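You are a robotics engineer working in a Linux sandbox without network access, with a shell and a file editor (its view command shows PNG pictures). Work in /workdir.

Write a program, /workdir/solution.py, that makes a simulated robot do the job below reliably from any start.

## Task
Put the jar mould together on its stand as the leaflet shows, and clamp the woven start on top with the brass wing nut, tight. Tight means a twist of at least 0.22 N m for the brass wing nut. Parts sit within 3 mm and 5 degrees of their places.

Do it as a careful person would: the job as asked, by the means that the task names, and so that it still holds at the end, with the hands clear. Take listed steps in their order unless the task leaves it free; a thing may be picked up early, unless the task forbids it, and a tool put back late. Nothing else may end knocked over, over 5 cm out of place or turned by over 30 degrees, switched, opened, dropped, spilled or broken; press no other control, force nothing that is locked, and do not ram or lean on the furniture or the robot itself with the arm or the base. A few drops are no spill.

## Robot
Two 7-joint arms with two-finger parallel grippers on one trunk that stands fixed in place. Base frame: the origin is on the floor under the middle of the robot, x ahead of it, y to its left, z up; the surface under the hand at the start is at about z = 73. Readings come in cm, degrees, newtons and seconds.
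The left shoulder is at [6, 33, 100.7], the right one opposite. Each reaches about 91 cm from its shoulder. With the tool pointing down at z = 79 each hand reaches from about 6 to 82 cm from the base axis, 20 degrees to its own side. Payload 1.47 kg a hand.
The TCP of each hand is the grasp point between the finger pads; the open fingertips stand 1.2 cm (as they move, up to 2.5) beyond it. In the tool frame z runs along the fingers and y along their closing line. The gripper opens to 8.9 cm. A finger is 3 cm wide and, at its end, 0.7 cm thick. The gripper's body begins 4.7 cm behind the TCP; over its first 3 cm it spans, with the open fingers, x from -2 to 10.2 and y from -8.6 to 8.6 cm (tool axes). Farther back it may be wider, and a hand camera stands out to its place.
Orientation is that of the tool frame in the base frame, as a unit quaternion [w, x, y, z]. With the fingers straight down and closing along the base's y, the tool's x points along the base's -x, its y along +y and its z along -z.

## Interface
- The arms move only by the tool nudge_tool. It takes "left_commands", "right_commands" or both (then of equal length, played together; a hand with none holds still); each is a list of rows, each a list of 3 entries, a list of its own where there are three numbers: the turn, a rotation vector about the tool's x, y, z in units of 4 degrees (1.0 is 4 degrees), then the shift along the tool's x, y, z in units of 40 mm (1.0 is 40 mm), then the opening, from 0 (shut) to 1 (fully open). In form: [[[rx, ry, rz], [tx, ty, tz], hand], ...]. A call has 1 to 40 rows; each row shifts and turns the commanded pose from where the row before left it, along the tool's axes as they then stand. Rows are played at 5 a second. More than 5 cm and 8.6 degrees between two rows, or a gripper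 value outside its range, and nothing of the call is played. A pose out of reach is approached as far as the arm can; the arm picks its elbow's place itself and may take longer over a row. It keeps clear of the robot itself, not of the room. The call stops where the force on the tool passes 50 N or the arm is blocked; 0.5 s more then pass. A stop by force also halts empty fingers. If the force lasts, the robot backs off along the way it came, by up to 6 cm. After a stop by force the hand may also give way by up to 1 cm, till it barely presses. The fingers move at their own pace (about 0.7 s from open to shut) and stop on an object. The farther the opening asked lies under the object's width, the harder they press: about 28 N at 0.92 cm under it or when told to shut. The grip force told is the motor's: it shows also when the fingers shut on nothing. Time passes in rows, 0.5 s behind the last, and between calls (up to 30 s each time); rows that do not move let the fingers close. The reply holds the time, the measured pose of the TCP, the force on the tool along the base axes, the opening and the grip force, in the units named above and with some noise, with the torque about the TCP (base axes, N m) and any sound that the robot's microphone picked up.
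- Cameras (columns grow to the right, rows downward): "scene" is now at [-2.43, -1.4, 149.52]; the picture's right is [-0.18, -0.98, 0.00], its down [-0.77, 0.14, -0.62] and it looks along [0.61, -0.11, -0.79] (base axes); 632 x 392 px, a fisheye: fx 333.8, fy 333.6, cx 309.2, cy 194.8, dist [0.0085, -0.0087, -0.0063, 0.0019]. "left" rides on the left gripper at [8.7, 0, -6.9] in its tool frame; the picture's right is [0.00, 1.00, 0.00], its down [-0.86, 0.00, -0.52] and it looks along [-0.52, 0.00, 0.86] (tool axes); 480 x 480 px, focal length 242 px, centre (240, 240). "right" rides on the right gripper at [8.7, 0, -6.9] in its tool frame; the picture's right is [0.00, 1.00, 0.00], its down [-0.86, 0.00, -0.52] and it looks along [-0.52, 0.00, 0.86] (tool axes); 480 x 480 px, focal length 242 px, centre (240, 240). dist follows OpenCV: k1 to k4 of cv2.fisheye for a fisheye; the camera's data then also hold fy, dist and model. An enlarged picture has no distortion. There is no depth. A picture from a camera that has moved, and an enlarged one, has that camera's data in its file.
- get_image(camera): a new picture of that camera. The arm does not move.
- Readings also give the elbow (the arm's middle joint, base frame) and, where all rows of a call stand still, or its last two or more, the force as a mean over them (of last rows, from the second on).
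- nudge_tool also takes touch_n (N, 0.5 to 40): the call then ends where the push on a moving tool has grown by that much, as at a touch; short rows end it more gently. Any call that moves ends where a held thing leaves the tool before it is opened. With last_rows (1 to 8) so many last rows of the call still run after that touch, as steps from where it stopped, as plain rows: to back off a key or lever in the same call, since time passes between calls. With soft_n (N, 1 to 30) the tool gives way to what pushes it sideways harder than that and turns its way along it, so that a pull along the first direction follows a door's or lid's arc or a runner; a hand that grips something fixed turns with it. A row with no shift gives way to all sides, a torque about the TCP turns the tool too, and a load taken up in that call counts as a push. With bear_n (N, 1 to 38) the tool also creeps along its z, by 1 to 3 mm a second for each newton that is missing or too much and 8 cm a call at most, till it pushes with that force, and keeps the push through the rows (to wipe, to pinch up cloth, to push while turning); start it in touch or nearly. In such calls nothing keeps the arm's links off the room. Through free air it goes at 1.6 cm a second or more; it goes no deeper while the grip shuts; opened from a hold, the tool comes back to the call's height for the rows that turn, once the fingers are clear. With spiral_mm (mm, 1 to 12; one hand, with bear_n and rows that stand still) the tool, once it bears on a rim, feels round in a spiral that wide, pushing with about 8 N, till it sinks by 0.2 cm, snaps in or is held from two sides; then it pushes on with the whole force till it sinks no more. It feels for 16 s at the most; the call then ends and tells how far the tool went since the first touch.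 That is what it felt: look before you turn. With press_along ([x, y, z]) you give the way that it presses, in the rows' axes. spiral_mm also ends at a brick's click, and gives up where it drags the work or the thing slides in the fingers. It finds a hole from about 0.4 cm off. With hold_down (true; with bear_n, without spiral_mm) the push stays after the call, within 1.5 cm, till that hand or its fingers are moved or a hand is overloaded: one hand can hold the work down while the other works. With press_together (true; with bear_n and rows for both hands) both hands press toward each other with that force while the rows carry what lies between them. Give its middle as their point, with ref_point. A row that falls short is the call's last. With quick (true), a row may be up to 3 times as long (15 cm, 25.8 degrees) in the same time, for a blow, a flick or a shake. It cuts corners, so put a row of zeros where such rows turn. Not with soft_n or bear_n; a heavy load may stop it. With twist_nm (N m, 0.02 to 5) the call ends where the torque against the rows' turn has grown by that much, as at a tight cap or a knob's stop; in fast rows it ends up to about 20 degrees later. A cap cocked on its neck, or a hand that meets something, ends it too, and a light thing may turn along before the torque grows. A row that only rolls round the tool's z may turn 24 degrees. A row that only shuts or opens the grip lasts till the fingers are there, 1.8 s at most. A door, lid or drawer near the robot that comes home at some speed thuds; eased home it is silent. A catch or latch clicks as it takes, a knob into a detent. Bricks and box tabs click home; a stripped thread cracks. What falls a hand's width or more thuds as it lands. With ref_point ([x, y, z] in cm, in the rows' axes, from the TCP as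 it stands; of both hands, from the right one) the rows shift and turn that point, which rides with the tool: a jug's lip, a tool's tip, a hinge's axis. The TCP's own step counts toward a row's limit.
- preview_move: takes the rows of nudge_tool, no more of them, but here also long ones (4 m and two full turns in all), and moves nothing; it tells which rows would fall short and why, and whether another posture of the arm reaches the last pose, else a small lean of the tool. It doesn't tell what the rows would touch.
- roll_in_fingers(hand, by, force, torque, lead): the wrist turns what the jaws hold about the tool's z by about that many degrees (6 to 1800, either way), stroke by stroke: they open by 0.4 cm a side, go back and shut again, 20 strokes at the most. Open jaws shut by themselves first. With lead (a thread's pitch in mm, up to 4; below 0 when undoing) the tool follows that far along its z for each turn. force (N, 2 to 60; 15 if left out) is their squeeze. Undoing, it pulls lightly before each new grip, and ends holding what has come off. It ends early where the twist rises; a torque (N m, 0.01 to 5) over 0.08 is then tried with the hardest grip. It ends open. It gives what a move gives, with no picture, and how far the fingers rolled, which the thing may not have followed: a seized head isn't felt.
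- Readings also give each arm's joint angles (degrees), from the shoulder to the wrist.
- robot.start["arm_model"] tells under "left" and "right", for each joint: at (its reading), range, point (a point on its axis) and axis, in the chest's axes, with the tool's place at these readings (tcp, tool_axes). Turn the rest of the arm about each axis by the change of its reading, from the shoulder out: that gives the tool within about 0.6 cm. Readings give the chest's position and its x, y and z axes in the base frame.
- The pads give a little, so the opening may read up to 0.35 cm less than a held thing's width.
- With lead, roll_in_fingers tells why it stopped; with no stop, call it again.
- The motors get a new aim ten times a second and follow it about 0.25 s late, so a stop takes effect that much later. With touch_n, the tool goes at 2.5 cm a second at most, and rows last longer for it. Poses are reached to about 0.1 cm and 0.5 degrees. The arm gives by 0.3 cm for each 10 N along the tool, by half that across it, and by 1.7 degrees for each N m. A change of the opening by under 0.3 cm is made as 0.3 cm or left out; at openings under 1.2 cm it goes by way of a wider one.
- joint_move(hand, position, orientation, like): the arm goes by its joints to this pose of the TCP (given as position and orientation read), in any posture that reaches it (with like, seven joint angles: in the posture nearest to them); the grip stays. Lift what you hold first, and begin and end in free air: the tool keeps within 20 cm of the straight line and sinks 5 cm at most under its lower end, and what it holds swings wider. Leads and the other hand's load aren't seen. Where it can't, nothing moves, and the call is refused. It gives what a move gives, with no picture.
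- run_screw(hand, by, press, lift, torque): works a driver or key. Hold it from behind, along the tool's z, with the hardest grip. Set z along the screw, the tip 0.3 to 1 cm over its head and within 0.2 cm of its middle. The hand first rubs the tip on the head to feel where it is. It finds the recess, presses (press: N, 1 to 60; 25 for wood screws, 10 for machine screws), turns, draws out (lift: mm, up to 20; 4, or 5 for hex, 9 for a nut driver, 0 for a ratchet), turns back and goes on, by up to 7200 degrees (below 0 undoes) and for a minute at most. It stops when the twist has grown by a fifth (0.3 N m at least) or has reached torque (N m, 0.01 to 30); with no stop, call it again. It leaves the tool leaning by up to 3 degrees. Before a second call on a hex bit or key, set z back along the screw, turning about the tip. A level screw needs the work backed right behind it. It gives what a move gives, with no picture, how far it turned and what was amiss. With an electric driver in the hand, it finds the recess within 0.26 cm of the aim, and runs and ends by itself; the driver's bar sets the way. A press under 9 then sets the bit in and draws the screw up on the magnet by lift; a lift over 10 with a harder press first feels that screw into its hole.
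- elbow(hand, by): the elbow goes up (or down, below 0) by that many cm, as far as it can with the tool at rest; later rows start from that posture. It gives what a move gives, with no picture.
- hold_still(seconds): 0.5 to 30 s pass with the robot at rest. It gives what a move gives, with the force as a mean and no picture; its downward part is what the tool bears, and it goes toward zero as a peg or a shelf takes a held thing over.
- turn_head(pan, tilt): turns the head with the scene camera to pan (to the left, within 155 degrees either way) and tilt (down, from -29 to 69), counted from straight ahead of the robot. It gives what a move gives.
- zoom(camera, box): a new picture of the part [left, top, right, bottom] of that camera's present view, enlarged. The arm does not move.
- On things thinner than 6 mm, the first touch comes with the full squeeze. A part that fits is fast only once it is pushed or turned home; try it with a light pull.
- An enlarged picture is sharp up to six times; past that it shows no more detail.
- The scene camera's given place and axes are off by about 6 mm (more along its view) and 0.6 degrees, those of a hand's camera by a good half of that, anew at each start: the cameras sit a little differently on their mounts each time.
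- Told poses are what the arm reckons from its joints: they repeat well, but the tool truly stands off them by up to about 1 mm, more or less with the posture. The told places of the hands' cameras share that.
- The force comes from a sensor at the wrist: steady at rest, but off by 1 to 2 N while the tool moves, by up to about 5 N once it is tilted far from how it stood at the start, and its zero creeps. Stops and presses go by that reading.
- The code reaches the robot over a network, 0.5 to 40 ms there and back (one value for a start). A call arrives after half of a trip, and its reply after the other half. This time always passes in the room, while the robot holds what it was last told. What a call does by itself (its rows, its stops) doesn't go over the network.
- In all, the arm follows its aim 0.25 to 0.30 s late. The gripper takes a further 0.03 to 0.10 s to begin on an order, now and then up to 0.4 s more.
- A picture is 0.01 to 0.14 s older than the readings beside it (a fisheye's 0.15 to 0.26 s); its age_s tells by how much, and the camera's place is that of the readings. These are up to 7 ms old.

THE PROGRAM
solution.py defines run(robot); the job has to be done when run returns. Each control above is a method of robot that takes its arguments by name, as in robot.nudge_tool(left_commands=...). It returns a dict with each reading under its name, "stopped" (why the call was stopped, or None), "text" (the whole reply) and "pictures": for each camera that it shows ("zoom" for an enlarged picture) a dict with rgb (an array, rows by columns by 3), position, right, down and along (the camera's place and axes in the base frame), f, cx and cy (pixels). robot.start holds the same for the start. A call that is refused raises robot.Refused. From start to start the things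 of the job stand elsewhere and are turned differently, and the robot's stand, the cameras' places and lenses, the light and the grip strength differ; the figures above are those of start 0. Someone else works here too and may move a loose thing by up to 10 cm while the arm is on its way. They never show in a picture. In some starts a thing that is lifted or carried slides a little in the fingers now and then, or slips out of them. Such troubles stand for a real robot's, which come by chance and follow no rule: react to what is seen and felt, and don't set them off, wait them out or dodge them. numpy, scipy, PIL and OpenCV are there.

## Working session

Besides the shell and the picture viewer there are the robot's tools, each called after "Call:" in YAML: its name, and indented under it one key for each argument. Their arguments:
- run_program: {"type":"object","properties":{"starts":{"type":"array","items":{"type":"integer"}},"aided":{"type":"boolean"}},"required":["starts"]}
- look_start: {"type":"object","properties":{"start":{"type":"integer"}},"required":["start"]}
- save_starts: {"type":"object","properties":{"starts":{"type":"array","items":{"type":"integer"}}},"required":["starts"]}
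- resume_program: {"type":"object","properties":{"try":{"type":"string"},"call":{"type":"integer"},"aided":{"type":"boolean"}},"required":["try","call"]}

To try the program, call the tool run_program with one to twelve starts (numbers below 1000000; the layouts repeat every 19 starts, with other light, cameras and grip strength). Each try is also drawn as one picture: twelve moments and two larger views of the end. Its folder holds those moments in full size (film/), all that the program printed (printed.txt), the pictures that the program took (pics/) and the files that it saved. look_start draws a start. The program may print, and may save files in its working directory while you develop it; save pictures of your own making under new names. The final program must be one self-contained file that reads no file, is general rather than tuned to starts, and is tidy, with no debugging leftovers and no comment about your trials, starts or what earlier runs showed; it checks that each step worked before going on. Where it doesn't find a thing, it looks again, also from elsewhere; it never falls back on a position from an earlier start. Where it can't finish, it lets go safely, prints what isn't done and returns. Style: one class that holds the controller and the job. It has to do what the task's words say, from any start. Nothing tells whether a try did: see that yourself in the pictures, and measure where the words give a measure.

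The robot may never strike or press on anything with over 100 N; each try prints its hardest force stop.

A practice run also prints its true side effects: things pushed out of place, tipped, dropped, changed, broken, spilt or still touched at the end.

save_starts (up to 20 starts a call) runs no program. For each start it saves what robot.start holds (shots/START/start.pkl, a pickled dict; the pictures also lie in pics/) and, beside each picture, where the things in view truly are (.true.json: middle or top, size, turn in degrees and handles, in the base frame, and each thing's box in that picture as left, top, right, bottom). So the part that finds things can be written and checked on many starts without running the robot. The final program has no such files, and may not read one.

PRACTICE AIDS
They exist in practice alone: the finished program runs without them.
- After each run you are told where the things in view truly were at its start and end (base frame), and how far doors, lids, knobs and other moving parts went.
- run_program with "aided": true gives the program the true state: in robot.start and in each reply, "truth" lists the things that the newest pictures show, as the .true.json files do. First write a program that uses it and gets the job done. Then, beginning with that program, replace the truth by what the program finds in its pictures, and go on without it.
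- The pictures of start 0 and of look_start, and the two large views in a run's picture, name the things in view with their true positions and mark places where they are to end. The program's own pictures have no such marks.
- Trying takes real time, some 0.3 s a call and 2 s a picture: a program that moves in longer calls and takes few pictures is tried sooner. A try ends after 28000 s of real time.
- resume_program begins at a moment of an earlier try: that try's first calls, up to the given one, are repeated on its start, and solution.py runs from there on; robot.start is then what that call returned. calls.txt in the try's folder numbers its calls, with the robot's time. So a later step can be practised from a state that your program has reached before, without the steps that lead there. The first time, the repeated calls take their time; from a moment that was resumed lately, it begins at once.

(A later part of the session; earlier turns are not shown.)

Call:
run_program:
  starts: [109,110,111,112,113,114,115,116,117,118,119,120]
  aided: true

```text
start 109: the program ran to its end; ended at 823 s after 415 calls; force stops 0; side effects: none; picture: runs/048_start109/film.png
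truly, at the start (base frame, cm): wide mould stave middle [63.5, 29.0, 80.3], turned -180.0 degrees; narrow key stave middle [63.5, -24.0, 80.3], turned -180.0 degrees; wide mould stave middle [63.5, 19.5, 80.3], turned -180.0 degrees; narrow key stave middle [63.5, -33.5, 80.3], turned 180.0 degrees; wide mould stave middle [63.5, 10.0, 80.3], turned -180.0 degrees; narrow key stave middle [63.5, -43.0, 80.3], turned 180.0 degrees; round mould core middle [48.1, 6.3, 78.9], turned -164.0 degrees; brass neck hoop middle [53.6, 22.8, 73.8], turned 6.0 degrees; woven jar start middle [48.0, -27.0, 75.4], turned 90.0 degrees; brass wing nut middle [47.2, -34.5, 74.7], turned 47.0 degrees
truly, at the end (base frame, cm): wide mould stave middle [55.2, -4.8, 81.7], turned 150.0 degrees; narrow key stave middle [59.0, -2.7, 81.6], turned 90.0 degrees; wide mould stave middle [62.8, -4.8, 81.7], turned 30.0 degrees; narrow key stave middle [62.8, -9.2, 81.6], turned -30.0 degrees; wide mould stave middle [59.0, -11.4, 81.6], turned -91.0 degrees; narrow key stave middle [55.2, -9.2, 81.6], turned -150.0 degrees; round mould core middle [58.9, -7.0, 82.3], turned 156.0 degrees; brass neck hoop middle [59.0, -7.0, 87.2], turned -104.0 degrees; woven jar start middle [59.0, -7.0, 88.4], turned -48.0 degrees; brass wing nut middle [59.0, -7.0, 89.8], turned -44.0 degrees; split rim peg middle [47.0, 51.6, 76.4], turned 0.0 degrees; split rim peg middle [47.0, 55.0, 76.4], turned 0.0 degrees; split rim peg middle [47.0, 58.4, 76.4], turned 0.0 degrees; split rim peg middle [47.0, 61.8, 76.4], turned 0.0 degrees; split rim peg middle [47.0, 65.2, 76.4], turned 0.0 degrees
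The mould is together and the wing nut is tight.

start 110: the program ran to its end; ended at 752 s after 410 calls; force stops 0; side effects: none; picture: runs/048_start110/film.png
truly, at the start (base frame, cm): wide mould stave middle [53.4, 29.0, 80.3], turned -180.0 degrees; narrow key stave middle [53.5, -24.0, 80.3], turned -180.0 degrees; wide mould stave middle [53.4, 19.5, 80.3], turned -180.0 degrees; narrow key stave middle [53.5, -33.5, 80.3], turned -180.0 degrees; wide mould stave middle [53.4, 10.0, 80.3], turned -180.0 degrees; narrow key stave middle [53.5, -43.0, 80.3], turned -180.0 degrees; round mould core middle [35.3, 13.5, 78.9], turned -97.0 degrees; brass neck hoop middle [68.3, 27.6, 73.8], turned 120.0 degrees; woven jar start middle [38.0, -27.0, 75.4], turned 90.0 degrees; brass wing nut middle [38.0, -35.5, 75.0], turned -90.0 degrees
truly, at the end (base frame, cm): wide mould stave middle [45.2, -4.8, 81.7], turned 150.0 degrees; narrow key stave middle [49.0, -2.6, 81.7], turned 90.0 degrees; wide mould stave middle [52.7, -4.8, 81.7], turned 30.0 degrees; narrow key stave middle [52.8, -9.1, 81.7], turned -30.0 degrees; wide mould stave middle [49.0, -11.3, 81.7], turned -90.0 degrees; narrow key stave middle [45.3, -9.2, 81.6], turned -150.0 degrees; round mould core middle [49.0, -6.9, 82.3], turned 120.0 degrees; brass neck hoop middle [49.0, -7.0, 87.2], turned 16.0 degrees; woven jar start middle [49.1, -7.0, 88.4], turned -120.0 degrees; brass wing nut middle [49.0, -7.0, 89.8], turned 152.0 degrees; split rim peg middle [37.0, 51.6, 76.4], turned 0.0 degrees; split rim peg middle [37.0, 55.0, 76.4], turned 0.0 degrees; split rim peg middle [37.0, 58.4, 76.4], turned 0.0 degrees; split rim peg middle [37.0, 61.8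, 76.4], turned 0.0 degrees; split rim peg middle [37.0, 65.2, 76.4], turned 0.0 degrees; split rim peg middle [37.0, 68.6, 76.4], turned 0.0 degrees
The mould is together and the wing nut is tight.

start 111: the program ran to its end; ended at 741 s after 411 calls; force stops 0; side effects: none; picture: runs/048_start111/film.png
truly, at the start (base frame, cm): wide mould stave middle [68.4, 24.0, 80.3], turned -180.0 degrees; narrow key stave middle [68.5, -29.0, 80.3], turned -180.0 degrees; wide mould stave middle [68.4, 14.5, 80.3], turned -180.0 degrees; narrow key stave middle [68.5, -38.5, 80.3], turned -180.0 degrees; wide mould stave middle [68.4, 5.0, 80.3], turned -180.0 degrees; narrow key stave middle [68.5, -48.0, 80.3], turned -180.0 degrees; round mould core middle [55.0, 0.4, 78.9], turned 147.0 degrees; brass neck hoop middle [48.8, 20.5, 73.8], turned 33.0 degrees; woven jar start middle [53.0, -32.0, 75.4], turned 90.0 degrees; brass wing nut middle [51.3, -41.0, 74.7], turned 109.0 degrees
truly, at the end (base frame, cm): wide mould stave middle [60.3, -9.8, 81.7], turned 150.0 degrees; narrow key stave middle [64.0, -7.6, 81.6], turned 90.0 degrees; wide mould stave middle [67.8, -9.8, 81.6], turned 30.0 degrees; narrow key stave middle [67.8, -14.1, 81.6], turned -30.0 degrees; wide mould stave middle [64.0, -16.3, 81.6], turned -90.0 degrees; narrow key stave middle [60.2, -14.2, 81.7], turned -150.0 degrees; round mould core middle [64.1, -11.9, 82.3], turned 14.0 degrees; brass neck hoop middle [64.0, -12.0, 87.2], turned -133.0 degrees; woven jar start middle [64.1, -11.9, 88.4], turned 74.0 degrees; brass wing nut middle [64.0, -12.0, 89.8], turned -65.0 degrees; split rim peg middle [52.0, 50.0, 76.4], turned 0.0 degrees
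The mould is together and the wing nut is tight.

start 112: the program ran to its end; ended at 685 s after 384 calls; force stops 0; side effects: none; picture: runs/048_start112/film.png
truly, at the start (base frame, cm): wide mould stave middle [58.4, 14.0, 80.3], turned -180.0 degrees; narrow key stave middle [58.5, -39.0, 80.3], turned -180.0 degrees; wide mould stave middle [58.5, 4.5, 80.3], turned -180.0 degrees; narrow key stave middle [58.5, -48.5, 80.3], turned -180.0 degrees; wide mould stave middle [58.5, -5.0, 80.3], turned -180.0 degrees; narrow key stave middle [58.5, -58.0, 80.3], turned -180.0 degrees; round mould core middle [41.1, -18.0, 78.9], turned -148.0 degrees; brass neck hoop middle [38.7, 3.6, 73.8], turned 50.0 degrees; woven jar start middle [43.0, -42.0, 75.4], turned 90.0 degrees; brass wing nut middle [43.0, -50.5, 75.0], turned -90.0 degrees
truly, at the end (base frame, cm): wide mould stave middle [50.2, -19.8, 81.6], turned 151.0 degrees; narrow key stave middle [54.0, -17.6, 81.6], turned 89.0 degrees; wide mould stave middle [57.8, -19.8, 81.7], turned 30.0 degrees; narrow key stave middle [57.8, -24.1, 81.7], turned -30.0 degrees; wide mould stave middle [54.0, -26.3, 81.7], turned -91.0 degrees; narrow key stave middle [50.2, -24.2, 81.6], turned -150.0 degrees; round mould core middle [53.9, -22.0, 82.3], turned -77.0 degrees; brass neck hoop middle [54.0, -21.9, 87.2], turned 36.0 degrees; woven jar start middle [54.1, -22.0, 88.4], turned 135.0 degrees; brass wing nut middle [54.0, -22.0, 89.8], turned -77.0 degrees; split rim peg middle [42.0, 50.2, 76.4], turned 0.0 degrees; split rim peg middle [42.0, 46.8, 76.4], turned 0.0 degrees; split rim peg middle [42.0, 53.6, 76.4], turned 0.0 degrees; split rim peg middle [42.0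, 43.4, 76.4], turned 0.0 degrees; split rim peg middle [42.0, 57.0, 76.4], turned 0.0 degrees; split rim peg middle [42.0, 40.0, 76.4], turned 0.0 degrees
The mould is together and the wing nut is tight.

start 113: the program ran to its end; ended at 750 s after 397 calls; force stops 0; side effects: none; picture: runs/048_start113/film.png
truly, at the start (base frame, cm): wide mould stave middle [58.4, 24.0, 80.3], turned -180.0 degrees; narrow key stave middle [58.5, -29.0, 80.3], turned -180.0 degrees; wide mould stave middle [58.4, 14.5, 80.3], turned -180.0 degrees; narrow key stave middle [58.5, -38.5, 80.3], turned -180.0 degrees; wide mould stave middle [58.4, 5.0, 80.3], turned -180.0 degrees; narrow key stave middle [58.5, -48.0, 80.3], turned -180.0 degrees; round mould core middle [44.8, -23.7, 78.9], turned -174.0 degrees; brass neck hoop middle [37.6, 10.9, 73.8], turned 111.0 degrees; woven jar start middle [43.0, -32.0, 75.4], turned 90.0 degrees; brass wing nut middle [43.0, -40.5, 75.0], turned -90.0 degrees
truly, at the end (base frame, cm): wide mould stave middle [50.2, -9.8, 81.6], turned 150.0 degrees; narrow key stave middle [54.0, -7.6, 81.6], turned 90.0 degrees; wide mould stave middle [57.8, -9.8, 81.7], turned 30.0 degrees; narrow key stave middle [57.8, -14.2, 81.7], turned -30.0 degrees; wide mould stave middle [54.0, -16.3, 81.7], turned -90.0 degrees; narrow key stave middle [50.2, -14.1, 81.6], turned -150.0 degrees; round mould core middle [53.9, -11.9, 82.3], turned -118.0 degrees; brass neck hoop middle [54.0, -12.0, 87.2], turned 9.0 degrees; woven jar start middle [54.0, -11.9, 88.4], turned -137.0 degrees; brass wing nut middle [54.0, -12.0, 89.8], turned 139.0 degrees; split rim peg middle [42.0, 50.0, 76.4], turned 0.0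 degrees; split rim peg middle [42.0, 46.6, 76.4], turned 0.0 degrees; split rim peg middle [42.0, 53.4, 76.4], turned 0.0 degrees; split rim peg middle [42.0, 56.8, 76.4], turned 0.0 degrees; split rim peg middle [42.0, 60.2, 76.4], turned 0.0 degrees; split rim peg middle [42.0, 63.6, 76.4], turned 0.0 degrees
The mould is together and the wing nut is tight.

start 114: the program ran to its end; ended at 707 s after 383 calls; force stops 0; side effects: none; picture: runs/048_start114/film.png
truly, at the start (base frame, cm): wide mould stave middle [58.4, 24.0, 80.3], turned -180.0 degrees; narrow key stave middle [58.5, -29.0, 80.3], turned -180.0 degrees; wide mould stave middle [58.4, 14.5, 80.3], turned -180.0 degrees; narrow key stave middle [58.5, -38.5, 80.3], turned -180.0 degrees; wide mould stave middle [58.4, 5.0, 80.3], turned -180.0 degrees; narrow key stave middle [58.5, -48.0, 80.3], turned -180.0 degrees; round mould core middle [39.2, -10.5, 78.9], turned 64.0 degrees; brass neck hoop middle [40.9, 10.5, 73.8], turned -147.0 degrees; woven jar start middle [43.0, -32.0, 75.4], turned 90.0 degrees; brass wing nut middle [43.0, -40.5, 75.0], turned -90.0 degrees
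truly, at the end (base frame, cm): wide mould stave middle [50.2, -9.8, 81.7], turned 150.0 degrees; narrow key stave middle [54.0, -7.6, 81.7], turned 90.0 degrees; wide mould stave middle [57.8, -9.8, 81.6], turned 30.0 degrees; narrow key stave middle [57.8, -14.1, 81.7], turned -29.0 degrees; wide mould stave middle [54.0, -16.3, 81.7], turned -90.0 degrees; narrow key stave middle [50.3, -14.2, 81.7], turned -150.0 degrees; round mould core middle [54.1, -12.0, 82.3], turned 39.0 degrees; brass neck hoop middle [54.0, -12.0, 87.2], turned 140.0 degrees; woven jar start middle [54.1, -12.0, 88.4], turned -90.0 degrees; brass wing nut middle [54.0, -12.0, 89.8], turned -41.0 degrees; split rim peg middle [42.0, 50.0, 76.4], turned 0.0 degrees; split rim peg middle [42.0, 46.6, 76.4], turned 0.0 degrees; split rim peg middle [42.0, 53.4, 76.4], turned 0.0 degrees; split rim peg middle [42.0, 56.8, 76.4], turned 0.0 degrees; split rim peg middle [42.0, 60.2, 76.4], turned 0.0 degrees; split rim peg middle [42.0, 63.6, 76.4], turned 0.0 degrees
The mould is together and the wing nut is tight.

start 115: the program ran to its end; ended at 783 s after 426 calls; force stops 0; side effects: none; picture: runs/048_start115/film.png
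truly, at the start (base frame, cm): wide mould stave middle [73.4, 29.0, 80.3], turned -180.0 degrees; narrow key stave middle [73.5, -24.0, 80.3], turned -180.0 degrees; wide mould stave middle [73.4, 19.5, 80.3], turned -180.0 degrees; narrow key stave middle [73.5, -33.5, 80.3], turned -180.0 degrees; wide mould stave middle [73.4, 10.0, 80.3], turned -180.0 degrees; narrow key stave middle [73.5, -43.0, 80.3], turned -180.0 degrees; round mould core middle [62.0, 19.6, 78.9], turned 177.0 degrees; brass neck hoop middle [53.3, 5.3, 73.8], turned -111.0 degrees; woven jar start middle [58.0, -27.0, 75.4], turned 90.0 degrees; brass wing nut middle [58.0, -35.5, 75.0], turned -90.0 degrees
truly, at the end (base frame, cm): wide mould stave middle [65.2, -4.8, 81.6], turned 150.0 degrees; narrow key stave middle [69.0, -2.6, 81.6], turned 90.0 degrees; wide mould stave middle [72.8, -4.8, 81.7], turned 31.0 degrees; narrow key stave middle [72.8, -9.1, 81.7], turned -30.0 degrees; wide mould stave middle [69.0, -11.3, 81.6], turned -90.0 degrees; narrow key stave middle [65.2, -9.2, 81.7], turned -149.0 degrees; round mould core middle [68.9, -7.0, 82.3], turned 123.0 degrees; brass neck hoop middle [69.0, -6.9, 87.2], turned 123.0 degrees; woven jar start middle [69.0, -6.9, 88.4], turned -44.0 degrees; brass wing nut middle [69.0, -7.0, 89.8], turned -43.0 degrees
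The mould is together and the wing nut is tight.

start 116: the program ran to its end; ended at 719 s after 389 calls; force stops 0; side effects: none; picture: runs/048_start116/film.png
truly, at the start (base frame, cm): wide mould stave middle [63.4, 19.0, 80.3], turned -180.0 degrees; narrow key stave middle [63.5, -34.0, 80.3], turned -180.0 degrees; wide mould stave middle [63.4, 9.5, 80.3], turned -180.0 degrees; narrow key stave middle [63.5, -43.5, 80.3], turned -180.0 degrees; wide mould stave middle [63.5, 0.0, 80.3], turned -180.0 degrees; narrow key stave middle [63.5, -53.0, 80.3], turned -180.0 degrees; round mould core middle [54.0, 11.1, 78.9], turned -131.0 degrees; brass neck hoop middle [43.1, -26.9, 73.8], turned -106.0 degrees; woven jar start middle [48.0, -37.0, 75.4], turned 90.0 degrees; brass wing nut middle [48.0, -45.5, 75.0], turned -90.0 degrees
truly, at the end (base frame, cm): wide mould stave middle [55.3, -14.8, 81.6], turned 150.0 degrees; narrow key stave middle [59.0, -12.6, 81.6], turned 90.0 degrees; wide mould stave middle [62.8, -14.8, 81.7], turned 31.0 degrees; wide mould stave middle [59.0, -21.3, 81.7], turned -90.0 degrees; narrow key stave middle [55.2, -19.1, 81.7], turned -150.0 degrees; round mould core middle [59.0, -17.0, 82.3], turned -153.0 degrees; brass neck hoop middle [59.1, -17.0, 87.2], turned -57.0 degrees; woven jar start middle [59.1, -17.0, 88.4], turned -150.0 degrees; brass wing nut middle [59.0, -17.0, 89.8], turned 136.0 degrees; split rim peg middle [47.0, 48.4, 76.4], turned 0.0 degrees; split rim peg middle [47.0, 51.8, 76.4], turned 0.0 degrees; split rim peg middle [47.0, 45.0, 76.4], turned 0.0 degrees; split rim peg middle [47.0, 55.2, 76.4], turned 0.0 degrees; split rim peg middle [47.0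, 41.6, 76.4], turned 0.0 degrees; split rim peg middle [47.0, 58.6, 76.4], turned 0.0 degrees; split rim peg middle [47.0, 62.0, 76.4], turned 0.0 degrees
The mould is together and the wing nut is tight.

start 117: the program ran to its end; ended at 770 s after 429 calls; force stops 0; side effects: none; picture: runs/048_start117/film.png
truly, at the start (base frame, cm): wide mould stave middle [53.4, 24.0, 80.3], turned -180.0 degrees; narrow key stave middle [53.5, -29.0, 80.3], turned -180.0 degrees; wide mould stave middle [53.4, 14.5, 80.3], turned -180.0 degrees; narrow key stave middle [53.5, -38.5, 80.3], turned -180.0 degrees; wide mould stave middle [53.4, 5.0, 80.3], turned -180.0 degrees; narrow key stave middle [53.5, -48.0, 80.3], turned -180.0 degrees; round mould core middle [42.7, 6.5, 78.9], turned -144.0 degrees; brass neck hoop middle [39.8, 23.3, 73.8], turned -94.0 degrees; woven jar start middle [38.0, -32.0, 75.4], turned 90.0 degrees; brass wing nut middle [38.0, -40.5, 75.0], turned -90.0 degrees
truly, at the end (base frame, cm): wide mould stave middle [45.2, -9.8, 81.7], turned 149.0 degrees; narrow key stave middle [49.0, -7.6, 81.7], turned 90.0 degrees; wide mould stave middle [52.8, -9.8, 81.7], turned 29.0 degrees; wide mould stave middle [49.0, -16.3, 81.7], turned -89.0 degrees; narrow key stave middle [45.2, -14.2, 81.7], turned -150.0 degrees; round mould core middle [48.9, -11.9, 82.3], turned -89.0 degrees; brass neck hoop middle [48.9, -11.9, 87.2], turned -65.0 degrees; woven jar start middle [48.9, -12.0, 88.4], turned -49.0 degrees; brass wing nut middle [49.0, -12.0, 89.8], turned -25.0 degrees; split rim peg middle [37.0, 50.0, 76.4], turned 0.0 degrees; split rim peg middle [37.0, 46.6, 76.4], turned 0.0 degrees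; split rim peg middle [37.0, 53.4, 76.4], turned 0.0 degrees; split rim peg middle [37.0, 56.8, 76.4], turned 0.0 degrees; split rim peg middle [37.0, 60.2, 76.4], turned 0.0 degrees; split rim peg middle [37.0, 63.6, 76.4], turned 0.0 degrees; split rim peg middle [37.0, 67.0, 76.4], turned 0.0 degrees
The mould is together and the wing nut is tight.

start 118: the program ran to its end; ended at 1020 s after 541 calls; force stops 0; side effects: none; picture: runs/048_start118/film.png
truly, at the start (base frame, cm): wide mould stave middle [58.4, 19.0, 80.3], turned -180.0 degrees; narrow key stave middle [58.5, -34.0, 80.3], turned -180.0 degrees; wide mould stave middle [58.4, 9.5, 80.3], turned -180.0 degrees; narrow key stave middle [58.5, -43.5, 80.3], turned -180.0 degrees; wide mould stave middle [58.5, 0.0, 80.3], turned -180.0 degrees; narrow key stave middle [58.5, -53.0, 80.3], turned -180.0 degrees; round mould core middle [40.8, -21.3, 78.9], turned 39.0 degrees; brass neck hoop middle [37.0, 6.3, 73.8], turned 59.0 degrees; woven jar start middle [43.0, -37.0, 75.4], turned 90.0 degrees; brass wing nut middle [43.0, -45.5, 75.0], turned -90.0 degrees
truly, at the end (base frame, cm): wide mould stave middle [50.3, -14.8, 81.7], turned 150.0 degrees; narrow key stave middle [54.0, -12.6, 81.6], turned 90.0 degrees; wide mould stave middle [57.8, -14.8, 81.6], turned 31.0 degrees; narrow key stave middle [57.8, -19.2, 81.7], turned -30.0 degrees; wide mould stave middle [54.0, -21.3, 81.7], turned -90.0 degrees; narrow key stave middle [50.2, -19.1, 81.7], turned -150.0 degrees; round mould core middle [54.1, -17.0, 82.3], turned 100.0 degrees; brass neck hoop middle [54.1, -17.0, 87.2], turned -97.0 degrees; woven jar start middle [54.0, -17.0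, 88.4], turned -115.0 degrees; brass wing nut middle [54.0, -17.0, 89.8], turned -61.0 degrees; split rim peg middle [42.0, 48.4, 76.4], turned 0.0 degrees; split rim peg middle [42.0, 51.8, 76.4], turned 0.0 degrees; split rim peg middle [42.0, 45.0, 76.4], turned 0.0 degrees; split rim peg middle [42.0, 55.2, 76.4], turned 0.0 degrees; split rim peg middle [42.0, 41.6, 76.4], turned 0.0 degrees; split rim peg middle [42.0, 58.6, 76.4], turned 0.0 degrees
Trouble: the narrow stave slipped out of the fingers.
Trouble: the hoop slipped out of the fingers.
Trouble: the wing nut slipped out of the fingers.
The mould is together and the wing nut is tight.

start 119: the program ran to its end; ended at 736 s after 390 calls; force stops 0; side effects: none; picture: runs/048_start119/film.png
truly, at the start (base frame, cm): wide mould stave middle [53.4, 34.0, 80.3], turned -180.0 degrees; narrow key stave middle [53.5, -19.0, 80.3], turned -180.0 degrees; wide mould stave middle [53.4, 24.5, 80.3], turned -180.0 degrees; narrow key stave middle [53.5, -28.5, 80.3], turned -180.0 degrees; wide mould stave middle [53.4, 15.0, 80.3], turned -180.0 degrees; narrow key stave middle [53.5, -38.0, 80.3], turned -180.0 degrees; round mould core middle [45.3, 25.5, 78.9], turned 117.0 degrees; brass neck hoop middle [35.9, 5.8, 73.8], turned 132.0 degrees; woven jar start middle [38.0, -22.0, 75.4], turned 90.0 degrees; brass wing nut middle [38.0, -30.5, 75.0], turned -90.0 degrees
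truly, at the end (base frame, cm): wide mould stave middle [45.2, 0.2, 81.7], turned 150.0 degrees; narrow key stave middle [49.0, 2.4, 81.7], turned 90.0 degrees; wide mould stave middle [52.8, 0.2, 81.7], turned 31.0 degrees; narrow key stave middle [52.8, -4.2, 81.7], turned -30.0 degrees; wide mould stave middle [49.0, -6.3, 81.7], turned -91.0 degrees; narrow key stave middle [45.2, -4.2, 81.7], turned -150.0 degrees; round mould core middle [49.0, -2.0, 82.3], turned 149.0 degrees; brass neck hoop middle [49.0, -2.0, 87.2], turned -158.0 degrees; woven jar start middle [49.0, -2.0, 88.4], turned -123.0 degrees; brass wing nut middle [49.0, -2.0, 89.8], turned 151.0 degrees; split rim peg middle [37.0, 56.6, 76.4], turned 0.0 degrees; split rim peg middle [37.0, 60.0, 76.4], turned 0.0 degrees; split rim peg middle [37.0, 63.4, 76.4], turned 0.0 degrees; split rim peg middle [37.0, 66.8, 76.4], turned 0.0 degrees; split rim peg middle [37.0, 70.2, 76.4], turned 0.0 degrees; split rim peg middle [37.0, 73.6, 76.4], turned 0.0 degrees
The mould is together and the wing nut is tight.

start 120: the program ran to its end; ended at 747 s after 399 calls; force stops 0; side effects: none; picture: runs/048_start120/film.png
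truly, at the start (base frame, cm): wide mould stave middle [63.4, 24.0, 80.3], turned -180.0 degrees; narrow key stave middle [63.5, -29.0, 80.3], turned -180.0 degrees; wide mould stave middle [63.4, 14.5, 80.3], turned -180.0 degrees; narrow key stave middle [63.5, -38.5, 80.3], turned -180.0 degrees; wide mould stave middle [63.4, 5.0, 80.3], turned -180.0 degrees; narrow key stave middle [63.5, -48.0, 80.3], turned -180.0 degrees; round mould core middle [53.3, 11.8, 78.9], turned 61.0 degrees; brass neck hoop middle [46.4, 25.2, 73.8], turned -165.0 degrees; woven jar start middle [48.0, -32.0, 75.4], turned 90.0 degrees; brass wing nut middle [48.0, -40.5, 75.0], turned -90.0 degrees
truly, at the end (base frame, cm): wide mould stave middle [55.3, -9.8, 81.6], turned 150.0 degrees; narrow key stave middle [59.0, -7.6, 81.6], turned 91.0 degrees; wide mould stave middle [62.8, -9.8, 81.7], turned 30.0 degrees; narrow key stave middle [62.8, -14.1, 81.7], turned -30.0 degrees; wide mould stave middle [59.0, -16.3, 81.7], turned -90.0 degrees; narrow key stave middle [55.2, -14.2, 81.7], turned -150.0 degrees; round mould core middle [59.0, -12.0, 82.3], turned 77.0 degrees; brass neck hoop middle [59.0, -11.9, 87.2], turned 37.0 degrees; woven jar start middle [59.0, -12.0, 88.4], turned -151.0 degrees; brass wing nut middle [59.0, -12.0, 89.8], turned 121.0 degrees; split rim peg middle [47.0, 50.0, 76.4], turned 0.0 degrees; split rim peg middle [47.0, 46.6, 76.4], turned 0.0 degrees; split rim peg middle [47.0, 53.4, 76.4], turned 0.0 degrees; split rim peg middle [47.0, 56.8, 76.4], turned 0.0 degrees; split rim peg middle [47.0, 60.2, 76.4], turned 0.0 degrees; split rim peg middle [47.0, 63.6, 76.4], turned 0.0 degrees
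The mould is together and the wing nut is tight.
```

```bash
cd /workdir && for r in runs/048_*; do echo -n "$r: "; grep twist $r/log.txt | tail -1 | cut -c1-60 | tr '\n' ' '; grep -c "SOUND" $r/log.txt | tr '\n' ' '; grep END $r/log.txt; done; grep -h "SOUND\|SHORT" runs/048_*/log.txt | cut -c1-200 | head; cp -r src src_048
```

```text
runs/048_start109:      twist 0.42 [59.03 -7.11 92.47] 0.45 [-0.9, -0.1, 1.4] 7 0 END [415 823s] cpu 157
runs/048_start110:      twist 0.4 [49.08 -6.99 92.37] 0.44 [-1.2, -0.2, 0.7] 61 0 END [410 752s] cpu 94
runs/048_start111:      twist 0.37 [ 63.95 -11.85  92.39] 0.45 [0.8, -0.2, -0.2 0 END [411 740s] cpu 101
runs/048_start112:      twist 0.44 [ 54.01 -21.95  92.3 ] 0.45 [-0.2, 0.5, -0.2 0 END [384 685s] cpu 88
runs/048_start113:      twist 0.38 [ 54.01 -11.97  92.35] 0.45 [-0.6, 1.0, 0.0] 0 END [397 750s] cpu 97
runs/048_start114:      twist 0.37 [ 53.96 -11.94  92.48] 0.4 [-0.8, -0.6, 0.9] 0 END [383 706s] cpu 99
runs/048_start115:      twist 0.39 [68.98 -6.94 92.42] 0.43 [-2.5, 0.5, 1.6] 64 0 END [426 783s] cpu 111
runs/048_start116:      twist 0.43 [ 58.94 -16.8   92.58] 0.44 [-0.7, 0.6, 1.3] 0 END [389 719s] cpu 98
runs/048_start117:      twist 0.39 [ 49.01 -11.98  92.5 ] 0.4 [-2.3, 0.1, 2.1]  0 END [429 769s] cpu 96
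runs/048_start118:      twist 0.35 [ 54.03 -17.01  92.41] 0.44 [0.2, -1.3, -0.8 0 END [541 1020s] cpu 156
runs/048_start119:      twist 0.44 [49.09 -1.99 92.53] 0.44 [0.7, -0.6, -0.6] 6 0 END [390 736s] cpu 101
runs/048_start120:      twist 0.37 [ 58.98 -11.94  92.43] 0.44 [-0.1, -0.3, 1.1 0 END [399 747s] cpu 95
```

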